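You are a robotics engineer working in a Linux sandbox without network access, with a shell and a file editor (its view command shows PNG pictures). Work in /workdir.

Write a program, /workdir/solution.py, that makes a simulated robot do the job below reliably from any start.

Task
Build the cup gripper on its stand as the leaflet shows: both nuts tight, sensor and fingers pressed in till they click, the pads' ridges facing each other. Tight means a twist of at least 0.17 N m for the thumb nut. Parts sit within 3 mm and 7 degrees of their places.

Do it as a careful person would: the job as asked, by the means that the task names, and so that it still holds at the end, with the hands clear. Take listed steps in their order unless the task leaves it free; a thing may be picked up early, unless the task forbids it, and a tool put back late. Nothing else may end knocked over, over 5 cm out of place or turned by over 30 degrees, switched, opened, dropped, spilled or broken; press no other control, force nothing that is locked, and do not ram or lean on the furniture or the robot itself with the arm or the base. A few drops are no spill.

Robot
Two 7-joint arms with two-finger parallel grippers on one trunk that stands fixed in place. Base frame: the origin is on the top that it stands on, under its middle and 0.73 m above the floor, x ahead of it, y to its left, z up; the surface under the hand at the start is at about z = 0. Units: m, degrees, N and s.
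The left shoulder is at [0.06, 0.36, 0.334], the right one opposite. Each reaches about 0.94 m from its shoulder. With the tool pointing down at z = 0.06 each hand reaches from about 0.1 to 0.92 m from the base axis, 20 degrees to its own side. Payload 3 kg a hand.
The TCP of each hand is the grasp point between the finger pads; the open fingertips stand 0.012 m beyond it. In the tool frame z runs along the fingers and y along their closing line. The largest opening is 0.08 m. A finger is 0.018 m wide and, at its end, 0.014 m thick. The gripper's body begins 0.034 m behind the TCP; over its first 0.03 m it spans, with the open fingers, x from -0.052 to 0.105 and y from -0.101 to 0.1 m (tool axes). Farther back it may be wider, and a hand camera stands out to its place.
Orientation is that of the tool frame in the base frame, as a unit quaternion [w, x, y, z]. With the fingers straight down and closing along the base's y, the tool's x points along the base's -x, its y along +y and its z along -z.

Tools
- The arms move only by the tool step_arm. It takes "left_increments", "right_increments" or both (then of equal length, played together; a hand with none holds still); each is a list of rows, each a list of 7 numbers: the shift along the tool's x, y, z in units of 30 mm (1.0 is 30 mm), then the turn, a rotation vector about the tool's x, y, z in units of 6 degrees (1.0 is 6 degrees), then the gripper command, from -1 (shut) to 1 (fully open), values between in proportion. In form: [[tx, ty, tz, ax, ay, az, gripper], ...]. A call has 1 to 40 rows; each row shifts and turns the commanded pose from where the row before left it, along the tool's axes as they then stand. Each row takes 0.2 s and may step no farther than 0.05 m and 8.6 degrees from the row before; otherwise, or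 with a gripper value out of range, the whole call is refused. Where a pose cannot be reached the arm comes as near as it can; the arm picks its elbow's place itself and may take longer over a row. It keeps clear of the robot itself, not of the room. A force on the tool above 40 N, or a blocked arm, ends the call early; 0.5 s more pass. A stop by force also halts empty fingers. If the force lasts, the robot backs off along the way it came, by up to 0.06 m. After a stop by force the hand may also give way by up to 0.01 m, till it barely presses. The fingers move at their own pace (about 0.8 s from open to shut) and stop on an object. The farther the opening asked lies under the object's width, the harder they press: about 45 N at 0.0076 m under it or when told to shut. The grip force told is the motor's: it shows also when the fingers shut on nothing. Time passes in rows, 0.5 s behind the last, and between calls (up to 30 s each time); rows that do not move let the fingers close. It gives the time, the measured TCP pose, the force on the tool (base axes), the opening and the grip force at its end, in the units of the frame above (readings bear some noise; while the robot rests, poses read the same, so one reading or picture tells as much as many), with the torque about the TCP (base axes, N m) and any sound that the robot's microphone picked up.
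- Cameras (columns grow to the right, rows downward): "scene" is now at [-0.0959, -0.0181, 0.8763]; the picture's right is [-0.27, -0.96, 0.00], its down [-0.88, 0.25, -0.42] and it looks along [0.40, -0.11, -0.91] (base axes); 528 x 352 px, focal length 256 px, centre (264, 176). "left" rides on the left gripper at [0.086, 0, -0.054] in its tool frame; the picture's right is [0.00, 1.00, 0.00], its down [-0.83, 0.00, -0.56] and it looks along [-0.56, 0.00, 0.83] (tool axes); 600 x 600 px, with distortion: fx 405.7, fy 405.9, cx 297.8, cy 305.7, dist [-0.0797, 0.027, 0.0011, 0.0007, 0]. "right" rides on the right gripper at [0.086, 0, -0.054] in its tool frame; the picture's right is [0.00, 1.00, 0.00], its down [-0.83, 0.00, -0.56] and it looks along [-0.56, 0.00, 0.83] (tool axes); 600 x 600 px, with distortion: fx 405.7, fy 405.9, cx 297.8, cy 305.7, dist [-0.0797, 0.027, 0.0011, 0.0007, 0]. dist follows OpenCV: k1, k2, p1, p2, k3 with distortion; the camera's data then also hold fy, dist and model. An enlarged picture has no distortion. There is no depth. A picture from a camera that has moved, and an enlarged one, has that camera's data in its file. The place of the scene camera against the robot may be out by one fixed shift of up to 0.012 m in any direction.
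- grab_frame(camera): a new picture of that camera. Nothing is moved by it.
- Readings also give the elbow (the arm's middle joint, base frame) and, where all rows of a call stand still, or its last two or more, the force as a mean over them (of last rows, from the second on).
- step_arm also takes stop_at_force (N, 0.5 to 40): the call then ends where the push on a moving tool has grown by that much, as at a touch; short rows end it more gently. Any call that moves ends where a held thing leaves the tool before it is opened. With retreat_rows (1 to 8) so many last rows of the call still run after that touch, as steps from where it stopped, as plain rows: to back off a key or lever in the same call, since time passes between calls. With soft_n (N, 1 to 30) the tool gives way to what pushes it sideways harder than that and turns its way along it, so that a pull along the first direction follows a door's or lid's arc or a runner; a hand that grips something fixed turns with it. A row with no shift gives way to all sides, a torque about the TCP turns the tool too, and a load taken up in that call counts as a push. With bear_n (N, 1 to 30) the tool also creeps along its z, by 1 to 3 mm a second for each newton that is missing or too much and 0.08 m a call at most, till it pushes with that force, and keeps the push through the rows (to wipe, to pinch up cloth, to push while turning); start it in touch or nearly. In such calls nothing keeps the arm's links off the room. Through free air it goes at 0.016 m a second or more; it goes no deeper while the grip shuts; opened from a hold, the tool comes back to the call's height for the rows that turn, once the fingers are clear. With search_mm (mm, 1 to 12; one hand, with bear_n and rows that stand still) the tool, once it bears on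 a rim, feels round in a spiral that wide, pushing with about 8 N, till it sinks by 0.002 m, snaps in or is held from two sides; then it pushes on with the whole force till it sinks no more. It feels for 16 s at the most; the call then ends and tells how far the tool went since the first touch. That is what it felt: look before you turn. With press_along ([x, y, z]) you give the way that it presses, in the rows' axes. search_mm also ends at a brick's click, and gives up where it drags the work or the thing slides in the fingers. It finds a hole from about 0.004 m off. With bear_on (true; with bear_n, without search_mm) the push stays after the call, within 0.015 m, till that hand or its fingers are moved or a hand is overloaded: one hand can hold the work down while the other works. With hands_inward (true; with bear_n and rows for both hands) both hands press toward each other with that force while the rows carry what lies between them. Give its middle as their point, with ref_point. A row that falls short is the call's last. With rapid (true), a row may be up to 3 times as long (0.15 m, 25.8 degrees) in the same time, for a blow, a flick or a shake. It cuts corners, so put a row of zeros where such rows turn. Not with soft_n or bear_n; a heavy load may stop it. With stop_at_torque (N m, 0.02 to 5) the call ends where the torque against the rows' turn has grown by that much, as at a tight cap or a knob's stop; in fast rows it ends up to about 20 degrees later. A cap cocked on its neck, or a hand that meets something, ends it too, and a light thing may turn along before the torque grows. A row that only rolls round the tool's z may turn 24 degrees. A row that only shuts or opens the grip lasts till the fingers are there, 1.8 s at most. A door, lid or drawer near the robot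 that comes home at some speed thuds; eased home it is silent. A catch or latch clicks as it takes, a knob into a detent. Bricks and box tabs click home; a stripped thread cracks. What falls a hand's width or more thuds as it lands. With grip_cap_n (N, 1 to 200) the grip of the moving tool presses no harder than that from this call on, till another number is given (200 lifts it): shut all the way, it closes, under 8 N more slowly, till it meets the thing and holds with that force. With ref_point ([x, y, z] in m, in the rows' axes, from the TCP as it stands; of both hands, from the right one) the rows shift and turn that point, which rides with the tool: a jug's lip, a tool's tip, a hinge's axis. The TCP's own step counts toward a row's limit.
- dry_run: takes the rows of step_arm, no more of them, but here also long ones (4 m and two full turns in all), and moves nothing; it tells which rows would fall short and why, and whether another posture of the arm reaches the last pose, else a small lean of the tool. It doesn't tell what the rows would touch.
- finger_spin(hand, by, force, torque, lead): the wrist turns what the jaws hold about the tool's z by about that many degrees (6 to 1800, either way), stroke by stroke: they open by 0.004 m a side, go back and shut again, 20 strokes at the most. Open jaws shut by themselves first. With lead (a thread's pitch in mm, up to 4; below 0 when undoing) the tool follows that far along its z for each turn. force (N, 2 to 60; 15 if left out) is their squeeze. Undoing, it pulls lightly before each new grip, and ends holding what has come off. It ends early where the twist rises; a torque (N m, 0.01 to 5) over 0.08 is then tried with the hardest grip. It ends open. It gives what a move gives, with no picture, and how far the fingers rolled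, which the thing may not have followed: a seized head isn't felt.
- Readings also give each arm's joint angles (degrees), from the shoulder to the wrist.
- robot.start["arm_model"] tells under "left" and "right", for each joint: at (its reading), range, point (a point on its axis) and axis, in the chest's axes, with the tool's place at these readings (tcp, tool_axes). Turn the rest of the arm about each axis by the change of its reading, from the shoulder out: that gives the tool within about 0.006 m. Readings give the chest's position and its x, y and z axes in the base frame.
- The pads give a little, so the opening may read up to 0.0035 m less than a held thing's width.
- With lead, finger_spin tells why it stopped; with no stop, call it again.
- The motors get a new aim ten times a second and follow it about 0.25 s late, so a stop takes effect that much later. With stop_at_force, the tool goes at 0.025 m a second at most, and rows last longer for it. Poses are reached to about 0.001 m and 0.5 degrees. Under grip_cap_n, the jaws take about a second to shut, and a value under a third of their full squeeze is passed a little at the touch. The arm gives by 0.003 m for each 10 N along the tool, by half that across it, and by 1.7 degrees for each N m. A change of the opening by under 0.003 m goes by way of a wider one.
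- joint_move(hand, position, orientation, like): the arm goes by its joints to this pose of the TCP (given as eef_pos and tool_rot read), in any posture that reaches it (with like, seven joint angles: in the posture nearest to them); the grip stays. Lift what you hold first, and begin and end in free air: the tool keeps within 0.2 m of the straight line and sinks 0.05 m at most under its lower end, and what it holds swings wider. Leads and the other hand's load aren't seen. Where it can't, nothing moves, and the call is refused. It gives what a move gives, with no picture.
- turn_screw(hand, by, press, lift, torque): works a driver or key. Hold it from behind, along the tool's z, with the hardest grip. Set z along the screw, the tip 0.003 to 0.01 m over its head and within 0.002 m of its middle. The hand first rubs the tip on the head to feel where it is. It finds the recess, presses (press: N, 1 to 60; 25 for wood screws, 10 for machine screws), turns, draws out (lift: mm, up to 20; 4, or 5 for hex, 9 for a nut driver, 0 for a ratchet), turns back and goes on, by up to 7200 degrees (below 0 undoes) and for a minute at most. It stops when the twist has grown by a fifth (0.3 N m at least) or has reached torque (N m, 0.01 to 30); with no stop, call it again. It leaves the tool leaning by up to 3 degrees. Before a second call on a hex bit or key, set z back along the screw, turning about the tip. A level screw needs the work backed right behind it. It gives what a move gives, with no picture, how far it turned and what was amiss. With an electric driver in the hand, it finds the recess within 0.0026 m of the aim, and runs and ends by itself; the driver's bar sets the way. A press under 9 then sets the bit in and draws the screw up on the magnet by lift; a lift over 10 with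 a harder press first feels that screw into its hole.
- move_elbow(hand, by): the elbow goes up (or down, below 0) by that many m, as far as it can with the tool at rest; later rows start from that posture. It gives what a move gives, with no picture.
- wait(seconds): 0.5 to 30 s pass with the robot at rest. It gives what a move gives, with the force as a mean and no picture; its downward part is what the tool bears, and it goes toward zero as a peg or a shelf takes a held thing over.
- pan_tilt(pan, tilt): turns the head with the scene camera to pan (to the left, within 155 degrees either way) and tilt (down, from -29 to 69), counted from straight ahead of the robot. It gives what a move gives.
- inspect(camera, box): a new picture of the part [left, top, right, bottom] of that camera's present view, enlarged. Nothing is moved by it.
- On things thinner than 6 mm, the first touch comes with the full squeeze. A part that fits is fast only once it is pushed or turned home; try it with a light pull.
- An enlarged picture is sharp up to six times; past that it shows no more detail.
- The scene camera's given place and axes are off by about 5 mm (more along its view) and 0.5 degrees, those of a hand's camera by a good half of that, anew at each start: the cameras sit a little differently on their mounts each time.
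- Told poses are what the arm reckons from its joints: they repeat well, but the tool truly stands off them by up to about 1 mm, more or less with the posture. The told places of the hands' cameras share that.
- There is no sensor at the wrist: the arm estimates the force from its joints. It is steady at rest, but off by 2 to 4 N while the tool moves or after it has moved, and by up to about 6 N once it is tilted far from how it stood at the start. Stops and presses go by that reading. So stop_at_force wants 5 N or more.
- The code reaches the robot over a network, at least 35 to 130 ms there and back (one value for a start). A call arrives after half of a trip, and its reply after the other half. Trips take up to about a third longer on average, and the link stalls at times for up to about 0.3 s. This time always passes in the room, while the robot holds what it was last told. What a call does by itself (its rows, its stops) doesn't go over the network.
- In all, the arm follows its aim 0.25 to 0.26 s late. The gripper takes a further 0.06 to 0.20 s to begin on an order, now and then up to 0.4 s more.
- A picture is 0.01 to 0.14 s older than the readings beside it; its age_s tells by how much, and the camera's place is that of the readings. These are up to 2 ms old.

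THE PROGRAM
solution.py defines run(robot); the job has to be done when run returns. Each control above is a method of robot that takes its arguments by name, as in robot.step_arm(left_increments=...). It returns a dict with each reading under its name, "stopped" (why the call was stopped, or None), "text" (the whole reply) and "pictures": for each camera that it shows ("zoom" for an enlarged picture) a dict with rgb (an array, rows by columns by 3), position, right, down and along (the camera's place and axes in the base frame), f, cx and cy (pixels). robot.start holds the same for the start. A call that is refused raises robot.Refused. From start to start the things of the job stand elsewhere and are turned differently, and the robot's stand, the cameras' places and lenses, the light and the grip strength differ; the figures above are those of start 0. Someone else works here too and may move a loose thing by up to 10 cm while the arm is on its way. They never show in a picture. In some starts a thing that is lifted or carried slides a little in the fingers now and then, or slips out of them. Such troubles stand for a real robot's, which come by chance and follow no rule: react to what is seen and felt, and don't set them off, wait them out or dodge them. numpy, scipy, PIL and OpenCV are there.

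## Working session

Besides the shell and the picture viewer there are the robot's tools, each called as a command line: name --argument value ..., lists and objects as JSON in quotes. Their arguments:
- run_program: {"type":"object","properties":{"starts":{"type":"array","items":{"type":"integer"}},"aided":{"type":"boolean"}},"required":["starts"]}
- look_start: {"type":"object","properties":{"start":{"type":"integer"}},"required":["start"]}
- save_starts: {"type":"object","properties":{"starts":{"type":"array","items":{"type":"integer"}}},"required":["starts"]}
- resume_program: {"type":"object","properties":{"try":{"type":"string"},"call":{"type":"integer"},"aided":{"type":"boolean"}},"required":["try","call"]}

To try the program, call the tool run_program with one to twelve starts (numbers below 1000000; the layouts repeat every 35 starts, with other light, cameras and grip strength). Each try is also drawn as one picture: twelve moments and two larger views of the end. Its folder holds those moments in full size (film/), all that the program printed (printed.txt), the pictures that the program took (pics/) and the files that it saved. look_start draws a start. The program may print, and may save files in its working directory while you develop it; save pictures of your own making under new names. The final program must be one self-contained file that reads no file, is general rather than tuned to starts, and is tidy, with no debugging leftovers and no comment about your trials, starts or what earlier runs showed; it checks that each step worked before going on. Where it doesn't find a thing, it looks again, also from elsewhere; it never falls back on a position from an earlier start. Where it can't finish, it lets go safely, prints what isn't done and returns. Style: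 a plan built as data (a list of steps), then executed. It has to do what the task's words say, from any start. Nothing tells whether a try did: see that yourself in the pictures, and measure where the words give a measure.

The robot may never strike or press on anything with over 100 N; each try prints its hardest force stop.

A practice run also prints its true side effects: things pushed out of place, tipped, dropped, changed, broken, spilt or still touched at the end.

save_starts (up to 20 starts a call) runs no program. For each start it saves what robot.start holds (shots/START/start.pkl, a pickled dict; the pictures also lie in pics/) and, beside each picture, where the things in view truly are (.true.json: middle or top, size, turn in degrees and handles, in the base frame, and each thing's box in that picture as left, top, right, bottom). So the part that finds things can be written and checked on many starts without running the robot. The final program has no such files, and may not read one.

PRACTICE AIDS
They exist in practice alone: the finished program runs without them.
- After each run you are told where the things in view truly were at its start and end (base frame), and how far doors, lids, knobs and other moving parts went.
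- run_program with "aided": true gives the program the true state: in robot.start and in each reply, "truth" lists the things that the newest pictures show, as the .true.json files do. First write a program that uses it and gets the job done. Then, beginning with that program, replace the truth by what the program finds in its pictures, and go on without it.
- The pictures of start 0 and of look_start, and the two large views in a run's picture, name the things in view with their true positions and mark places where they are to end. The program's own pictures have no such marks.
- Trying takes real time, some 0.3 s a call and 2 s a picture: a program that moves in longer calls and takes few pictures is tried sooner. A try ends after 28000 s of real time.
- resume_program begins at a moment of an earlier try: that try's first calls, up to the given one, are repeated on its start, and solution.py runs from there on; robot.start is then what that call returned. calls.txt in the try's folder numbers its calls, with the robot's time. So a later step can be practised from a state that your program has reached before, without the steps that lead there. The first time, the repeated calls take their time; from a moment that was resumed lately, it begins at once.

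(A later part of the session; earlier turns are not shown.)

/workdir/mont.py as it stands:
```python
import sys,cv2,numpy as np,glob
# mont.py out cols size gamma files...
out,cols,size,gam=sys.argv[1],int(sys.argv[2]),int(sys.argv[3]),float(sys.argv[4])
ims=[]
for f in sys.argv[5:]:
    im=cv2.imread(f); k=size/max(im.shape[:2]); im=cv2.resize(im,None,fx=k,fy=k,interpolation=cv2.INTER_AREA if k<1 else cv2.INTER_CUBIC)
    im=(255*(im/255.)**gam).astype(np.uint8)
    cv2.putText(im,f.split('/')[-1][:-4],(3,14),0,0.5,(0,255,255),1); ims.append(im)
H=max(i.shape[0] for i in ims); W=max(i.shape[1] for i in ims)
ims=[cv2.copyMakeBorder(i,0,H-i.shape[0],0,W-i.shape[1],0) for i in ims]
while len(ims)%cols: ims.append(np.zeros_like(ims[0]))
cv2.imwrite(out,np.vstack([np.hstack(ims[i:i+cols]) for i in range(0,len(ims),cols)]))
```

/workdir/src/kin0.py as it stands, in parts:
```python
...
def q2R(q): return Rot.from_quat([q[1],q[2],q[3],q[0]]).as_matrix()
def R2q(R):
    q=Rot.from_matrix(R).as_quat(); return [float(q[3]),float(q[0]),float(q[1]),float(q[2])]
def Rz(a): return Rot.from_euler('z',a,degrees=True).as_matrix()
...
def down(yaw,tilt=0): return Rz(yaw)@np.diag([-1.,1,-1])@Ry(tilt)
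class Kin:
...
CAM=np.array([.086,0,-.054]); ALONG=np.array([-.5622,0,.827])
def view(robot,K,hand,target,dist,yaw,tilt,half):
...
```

View /workdir/v/a.png

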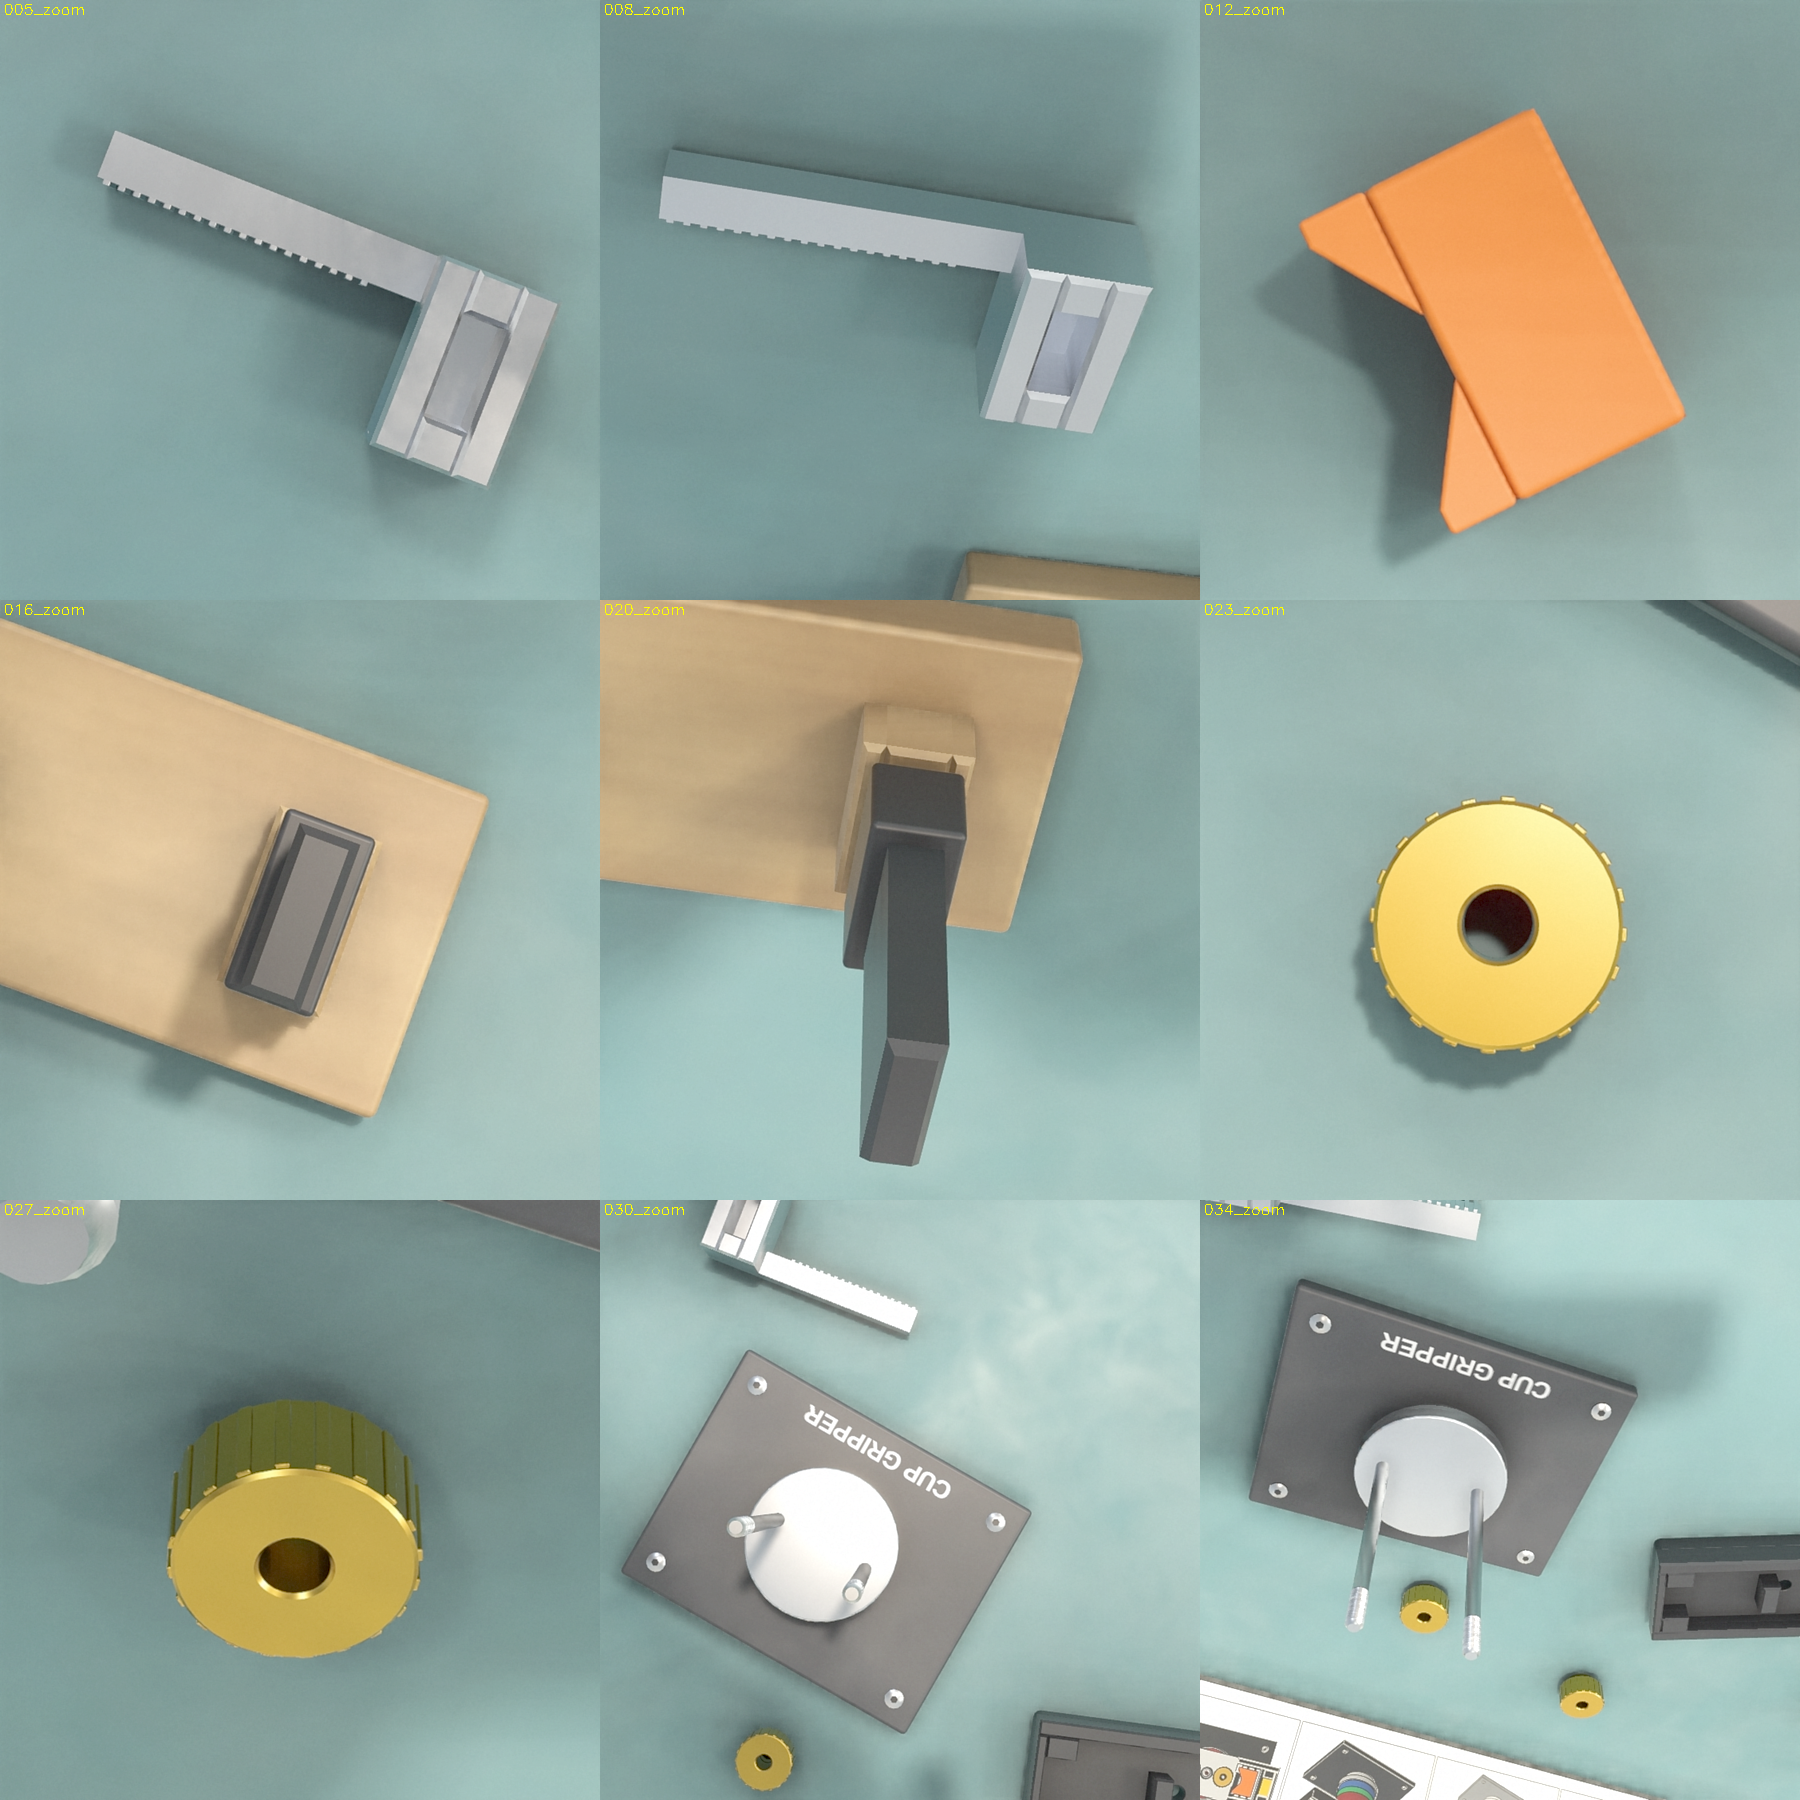

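View /workdir/v/b.png

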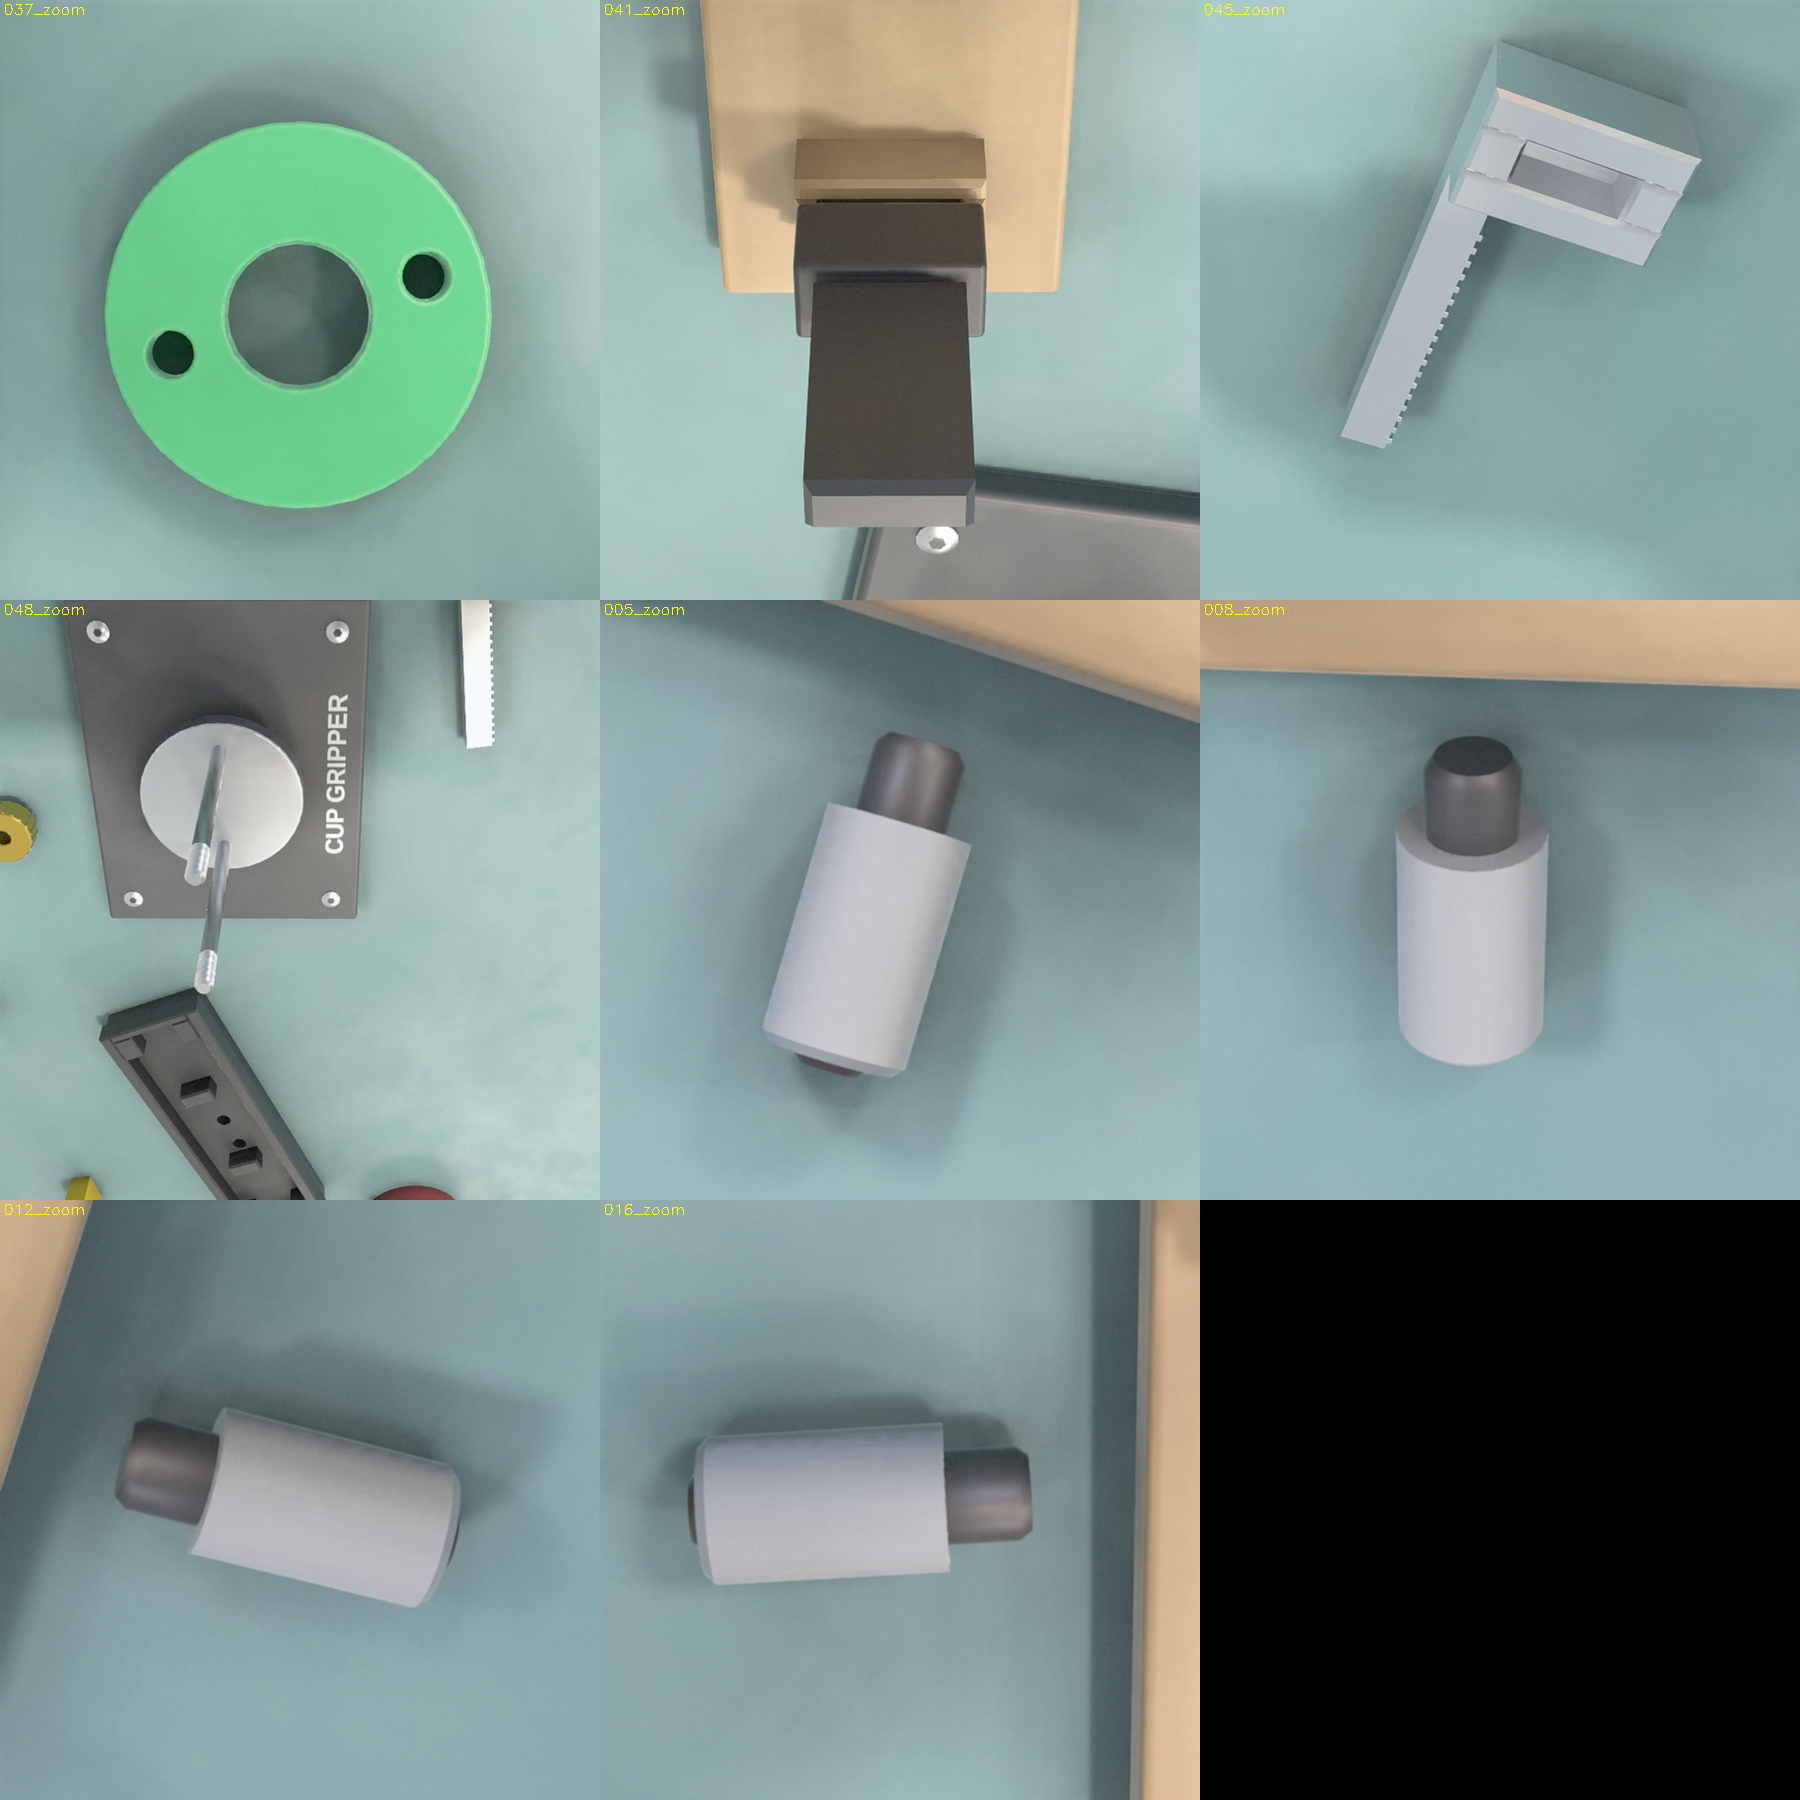

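```bash
cd /workdir
cat > dev.py <<'EOF'
import json,cv2,numpy as np
np.set_printoptions(precision=2,suppress=True,linewidth=170)
def load(path):
    d=json.load(open(path[:-4]+'.json')); d={k:(np.array(v) if isinstance(v,list) else v) for k,v in d.items()}
    d['rgb']=cv2.imread(path)[:,:,::-1].copy(); return d
def ray(p,u,v):
    d=p['along']+p['right']*(u-p['cx'])/p['f']+p['down']*(v-p['cy'])/p['f']; return d/np.linalg.norm(d)
def onz(p,u,v,z):
    d=ray(p,u,v); return (p['position']+d*(z-p['position'][2])/d[2])*1000
def tri(*obs):
    A=np.zeros((3,3));b=np.zeros(3)
    for p,u,v in obs:
        d=ray(p,u,v);M=np.eye(3)-np.outer(d,d);A+=M;b+=M@p['position']
    return np.linalg.solve(A,b)*1000
EOF
python3 - <<'EOF'
from dev import *
P=lambda n:load('runs/006_start0/pics/%03d_zoom.png'%n)
a,b,c=P(30),P(34),P(48)
S=[tri((a,157,185),(b,120,124),(c,338,32)),tri((a,396,322),(b,401,211),(c,331,299)),tri((a,294,499),(b,326,357),(c,133,299)),tri((a,56,362),(b,78,290),(c,98,32))]
S=np.array(S);print(S,S.mean(0),np.linalg.norm(S-np.roll(S,1,0),axis=1))
T=np.array([tri((a,137,327),(b,155,424),(c,195,278)),tri((a,252,393),(b,272,454),(c,203,388))]);print(T,T.mean(0),np.linalg.norm(T[0]-T[1]))
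print('ped',tri((a,222,345),(b,231,275),(c,222,195)))
C=np.array([tri((a,149,150),(b,99,87)),tri((a,431,313),(b,437,195)),tri((a,305,533),(b,338,376)),tri((a,22,372),(b,49,299))]);print(C,np.linalg.norm(C-np.roll(C,1,0),axis=1))
a,b,c=P(16),P(20),P(41)
print('finger top',tri((a,300,318),(b,305,510),(c,290,511)))
print('collar',tri((a,290,210),(b,273,225)),tri((a,375,241),(b,365,236)))
print('collar z',[onz(c,290,v,0.04) for v in (205,262)])
a,b,c=P(5),P(8),P(45)
for z,pts in ((0.010,[(115,131),(98,177),(441,256),(421,302)]),(0.022,[(445,258),(557,303),(487,485),(376,441),(467,317),(507,331),(467,427),(428,414)])):
    print(z,np.array([onz(a,*p,z) for p in pts]))
print('rack tip',tri((a,115,131),(b,63,177),(c,142,435)))
print('head',tri((a,557,303),(b,551,288),(c,298,88)))
P=lambda n:load('runs/005_start0/pics/%03d_zoom.png'%n)
k=1800/1659
a,b=P(24),P(28)
print('motor hole',tri((a,353*k,(1294-1106)*k),(b,(914-553)*k,(1270-1106)*k)),tri((a,161*k,(1463-1106)*k),(b,(719-553)*k,(1384-1106)*k)),'shaft',tri((a,256*k,(1380-1106)*k),(b,(812-553)*k,(1421-1106)*k)))
EOF
```

```text
[[ 317.45 -206.89   11.45]
 [ 317.65  -90.81   10.82]
 [ 403.82  -90.89   11.03]
 [ 403.55 -206.95   10.74]] [ 360.62 -148.88   11.01] [ 86.1  116.09  86.16 116.06]
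[[ 360.61 -168.79  114.93]
 [ 360.7  -128.96  115.83]] [ 360.66 -148.87  115.38] 39.83962454387552
ped [ 361.05 -148.96   25.95]
[[ 306.92 -217.73    8.36]
 [ 307.57  -79.22    7.39]
 [ 415.32  -79.83    8.77]
 [ 415.97 -218.44    7.09]] [109.05 138.51 107.76 138.61]
finger top [ 427.25 -288.87   86.24]
collar [ 415.74 -297.66   43.33] [ 413.4  -284.59   42.96]
collar z [array([ 429.01, -303.43,   40.  ]), array([ 427.26, -293.27,   40.  ])]
0.01 [[ 338.45 -534.36   10.  ]
 [ 348.01 -532.72   10.  ]
 [ 327.5  -466.17   10.  ]
 [ 337.35 -465.02   10.  ]]
0.022 [[ 328.33 -466.23   22.  ]
 [ 325.08 -443.67   22.  ]
 [ 361.46 -437.82   22.  ]
 [ 364.79 -460.14   22.  ]
 [ 335.89 -457.04   22.  ]
 [ 334.38 -449.18   22.  ]
 [ 353.87 -446.6    22.  ]
 [ 355.44 -454.21   22.  ]]
rack tip [ 338.03 -534.76   12.03]
head [ 324.25 -444.24   22.39]
motor hole [261.85 160.63  30.82] [262.64 120.5   30.65] shaft [262.46 140.51  48.87]
```

```bash
cd /workdir; cat src/kin0.py > solution.py; cat >> solution.py <<'EOF'
def zoom_on(robot,hand,r,P,half):
    p=np.array(r[hand+'_eef_pos']);R=q2R(r[hand+'_tool_rot'])
    v=R.T@(np.array(P)-p)-CAM; dn=np.array([-.827,0,-.5622])
    x,y=v[1]/(v@ALONG),v@dn/(v@ALONG); k=1-.08*(x*x+y*y)
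    u,w=298+405.7*x*k,306+405.7*y*k
    u,w=np.clip([u,w],half,600-half)
    return robot.inspect(camera=hand,box=[int(u-half),int(w-half),int(u+half),int(w+half)])
def run(robot):
    K={h:Kin(robot.start['arm_model'][h]) for h in ('left','right')}
    C=np.array([0.371,0.05,0.012]); ax=Rz(-68)[:,0]
    for yaw,tilt in ((-68,0),(-158,0),(-68,34.2)):
        view(robot,K,'left',C,.24,yaw,tilt,150); r=robot.wait(seconds=0.5)
        for s in (-.066,0,.066): zoom_on(robot,'left',r,C+s*ax,55)
    # motion tests
    robot.joint_move(hand='left',position=[.4,.25,.25],orientation=R2q(down(0)))
    for rows in ([[0,0,0,0,0,0,1]],[[.01,0,0,0,0,0,1]],[[.01,0,0,0,0,0,1]],[[.01,0,0,0,0,0,1]],[[0,0,0,0,0,0,1]]*5,[[-.03,0,0,0,0,0,1]],[[0,0,1,0,0,0,1]]*2,[[0,0,0,0,0,0,1]]*3,[[0,1,0,0,0,0,1]]*2,[[0,0,0,0,0,0,1]]*3,[[0,-1,-1,0,0,0,1]]*2,[[0,0,0,0,0,0,1]]*3):
        r=robot.step_arm(left_increments=rows); print(len(rows),rows[0],r['time'],r['left_eef_pos'],r['left_tool_rot'],r['left_contact_force'])
    # leaflet by right hand, facing it
    robot.joint_move(hand='left',position=[.35,.45,.3],orientation=R2q(down(0)))
    view(robot,K,'right',(0.60,-0.17,0.05),.25,-5,0,120); r=robot.wait(seconds=0.5)
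    for P in ((0.578,-0.205,0.045),(0.585,-0.127,0.045),(0.63,0.03,0.11),(0.625,-0.05,0.11)): zoom_on(robot,'right',r,P,70)
    # the hands
    robot.joint_move(hand='left',position=[.35,.12,.12],orientation=R2q(down(0)))
    for yaw in (0,-90):
        robot.joint_move(hand='left',position=[.35,.12,.12],orientation=R2q(down(yaw)))
        view(robot,K,'right',(0.35,0.12,0.19),.40,90,-50,200); r=robot.wait(seconds=0.5)
        zoom_on(robot,'right',r,(0.35,0.12,0.13),60)
    for g in (1,0.2,-0.5,-1):
        robot.step_arm(left_increments=[[0,0,0,0,0,0,g]])
        robot.inspect(camera='left',box=[150,300,450,600] if g<0 else [0,0,600,600])
EOF
```

```text
(no output)
```

run_program --starts '[0]'

```text
start 0: the program ran to its end; ended at 54 s after 64 calls; force stops 0; side effects: none; picture: runs/007_start0/film.png
truly, at the start (base frame, m): adapter disc middle [0.175, 0.194, 0.006], turned 123.0 degrees; light ring middle [0.119, -0.137, 0.005], turned -163.0 degrees; motor block middle [0.263, 0.143, 0.024], turned -89.0 degrees; rail housing middle [0.371, 0.05, 0.009], turned -68.0 degrees; cover plate middle [0.368, 0.192, 0.005], turned -87.0 degrees; toothed slide middle [0.348, -0.486, 0.011], turned 99.0 degrees; end stop middle [0.454, 0.116, 0.011], turned -168.0 degrees; toothed slide middle [0.254, -0.212, 0.011], turned -82.0 degrees; end stop middle [0.495, 0.157, 0.011], turned -41.0 degrees; cup pad middle [0.317, -0.329, 0.017], turned 147.0 degrees; thumb nut middle [0.451, -0.126, 0.008], turned 8.0 degrees; gripper finger middle [0.426, -0.29, 0.048], turned -80.0 degrees; thumb nut middle [0.488, -0.027, 0.008], turned -160.0 degrees; gripper finger middle [0.448, -0.412, 0.048], turned -80.0 degrees; leaflet middle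 [0.662, -0.052, 0.133], turned -95.0 degrees; parts holder middle [0.437, -0.351, 0.012], turned -80.0 degrees
truly, at the end (base frame, m): adapter disc middle [0.175, 0.194, 0.006], turned 123.0 degrees; light ring middle [0.119, -0.137, 0.005], turned -163.0 degrees; motor block middle [0.263, 0.143, 0.024], turned -89.0 degrees; rail housing middle [0.371, 0.05, 0.009], turned -68.0 degrees; cover plate middle [0.368, 0.192, 0.005], turned -87.0 degrees; pinion middle [0.383, 0.296, 0.005], turned 166.0 degrees; toothed slide middle [0.348, -0.486, 0.011], turned 99.0 degrees; end stop middle [0.454, 0.116, 0.011], turned -168.0 degrees; toothed slide middle [0.254, -0.212, 0.011], turned -82.0 degrees; end stop middle [0.495, 0.157, 0.011], turned -41.0 degrees; cup pad middle [0.317, -0.329, 0.017], turned 147.0 degrees; thumb nut middle [0.451, -0.126, 0.008], turned 8.0 degrees; thumb nut middle [0.488, -0.027, 0.008], turned -160.0 degrees; gripper finger middle [0.448, -0.412, 0.048], turned -80.0 degrees; parts holder middle [0.437, -0.351, 0.012], turned -80.0 degrees; leaflet middle [0.662, -0.052, 0.133], turned -95.0 degrees
left [0.353 0.095 0.156] [ 42.  -7.  -0. 157.  -0.  29. -26.] 0.0
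    [40.1, -6.6, 2.1, 157.1, 0.8, 29.4, -26.5] None
left [0.416 0.068 0.156] [  39.    3.   -0.  145.   -0.   32. -119.] 0.0
    [39.6, 3.1, -0.3, 144.9, 0.0, 32.1, -118.8] None
left [0.386 0.012 0.159] [ 51.  21.   0. 116. -10.  77. -12.] 0.0
    [51.3, 20.9, -0.7, 115.5, -9.6, 76.9, -12.5] None
1 [0, 0, 0, 0, 0, 0, 1] 18.4 [0.3995, 0.25, 0.2501] [0.001, -0.001, 1.0, 0.0] [-0.1, 0.3, 1.5]
1 [0.01, 0, 0, 0, 0, 0, 1] 19.2 [0.3995, 0.25, 0.25] [0.001, -0.001, 1.0, 0.0] [0.0, 0.3, 1.6]
1 [0.01, 0, 0, 0, 0, 0, 1] 19.9 [0.3995, 0.25, 0.25] [0.001, -0.001, 1.0, 0.0] [-0.2, 0.4, 1.7]
1 [0.01, 0, 0, 0, 0, 0, 1] 20.7 [0.3995, 0.25, 0.25] [0.001, -0.001, 1.0, 0.0] [-0.5, 0.3, 2.4]
5 [0, 0, 0, 0, 0, 0, 1] 22.2 [0.3995, 0.25, 0.25] [0.001, -0.001, 1.0, 0.0] [-0.4, 0.5, 2.1]
1 [-0.03, 0, 0, 0, 0, 0, 1] 22.9 [0.3995, 0.25, 0.25] [0.001, -0.001, 1.0, 0.0] [0.2, 0.4, 2.2]
2 [0, 0, 1, 0, 0, 0, 1] 23.9 [0.4, 0.25, 0.1896] [0.0, -0.001, 1.0, 0.0] [-1.6, 1.1, 0.5]
3 [0, 0, 0, 0, 0, 0, 1] 25.1 [0.3999, 0.25, 0.1898] [0.001, -0.001, 1.0, 0.0] [-1.8, 1.4, 0.0]
2 [0, 1, 0, 0, 0, 0, 1] 26.0 [0.3997, 0.3105, 0.1899] [0.0, -0.001, 1.0, -0.002] [-1.2, -0.4, 0.4]
3 [0, 0, 0, 0, 0, 0, 1] 27.1 [0.4, 0.31, 0.1901] [0.001, -0.001, 1.0, 0.0] [-1.7, 0.3, 0.4]
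2 [0, -1, -1, 0, 0, 0, 1] 28.1 [0.3995, 0.2504, 0.2499] [0.002, -0.001, 1.0, 0.002] [-1.1, 1.1, 0.6]
3 [0, 0, 0, 0, 0, 0, 1] 29.2 [0.3997, 0.2504, 0.2498] [0.001, -0.001, 1.0, 0.0] [-0.3, 0.7, 0.3]
right [ 0.546 -0.165  0.203] [ 22.   6.  -0. 132.  -0.  42.  27.] 0.0
    [17.0, 6.3, 4.8, 131.6, -1.0, 42.2, 27.5] None
right [ 0.35  -0.181  0.262] [  13.  -34.   -0.  169.   66.   55. -122.] 0.0
    [12.8, -34.5, 0.5, 169.2, 66.4, 54.8, -122.3] None
right [ 0.35  -0.181  0.262] [  13.  -34.   -0.  169.   66.   55. -122.] 0.0
    [12.8, -34.5, 0.5, 169.1, 66.3, 54.8, -122.2] None
```

```bash
cd /workdir; F=($(ls runs/007_start0/pics/*zoom.png)); echo ${#F[@]}; python3 mont.py v/a.png 3 500 0.5 ${F[@]:1:3} ${F[@]:5:3} ${F[@]:9:3}; python3 mont.py v/b.png 4 450 0.8 ${F[@]:13:12}
```

```text
25
```

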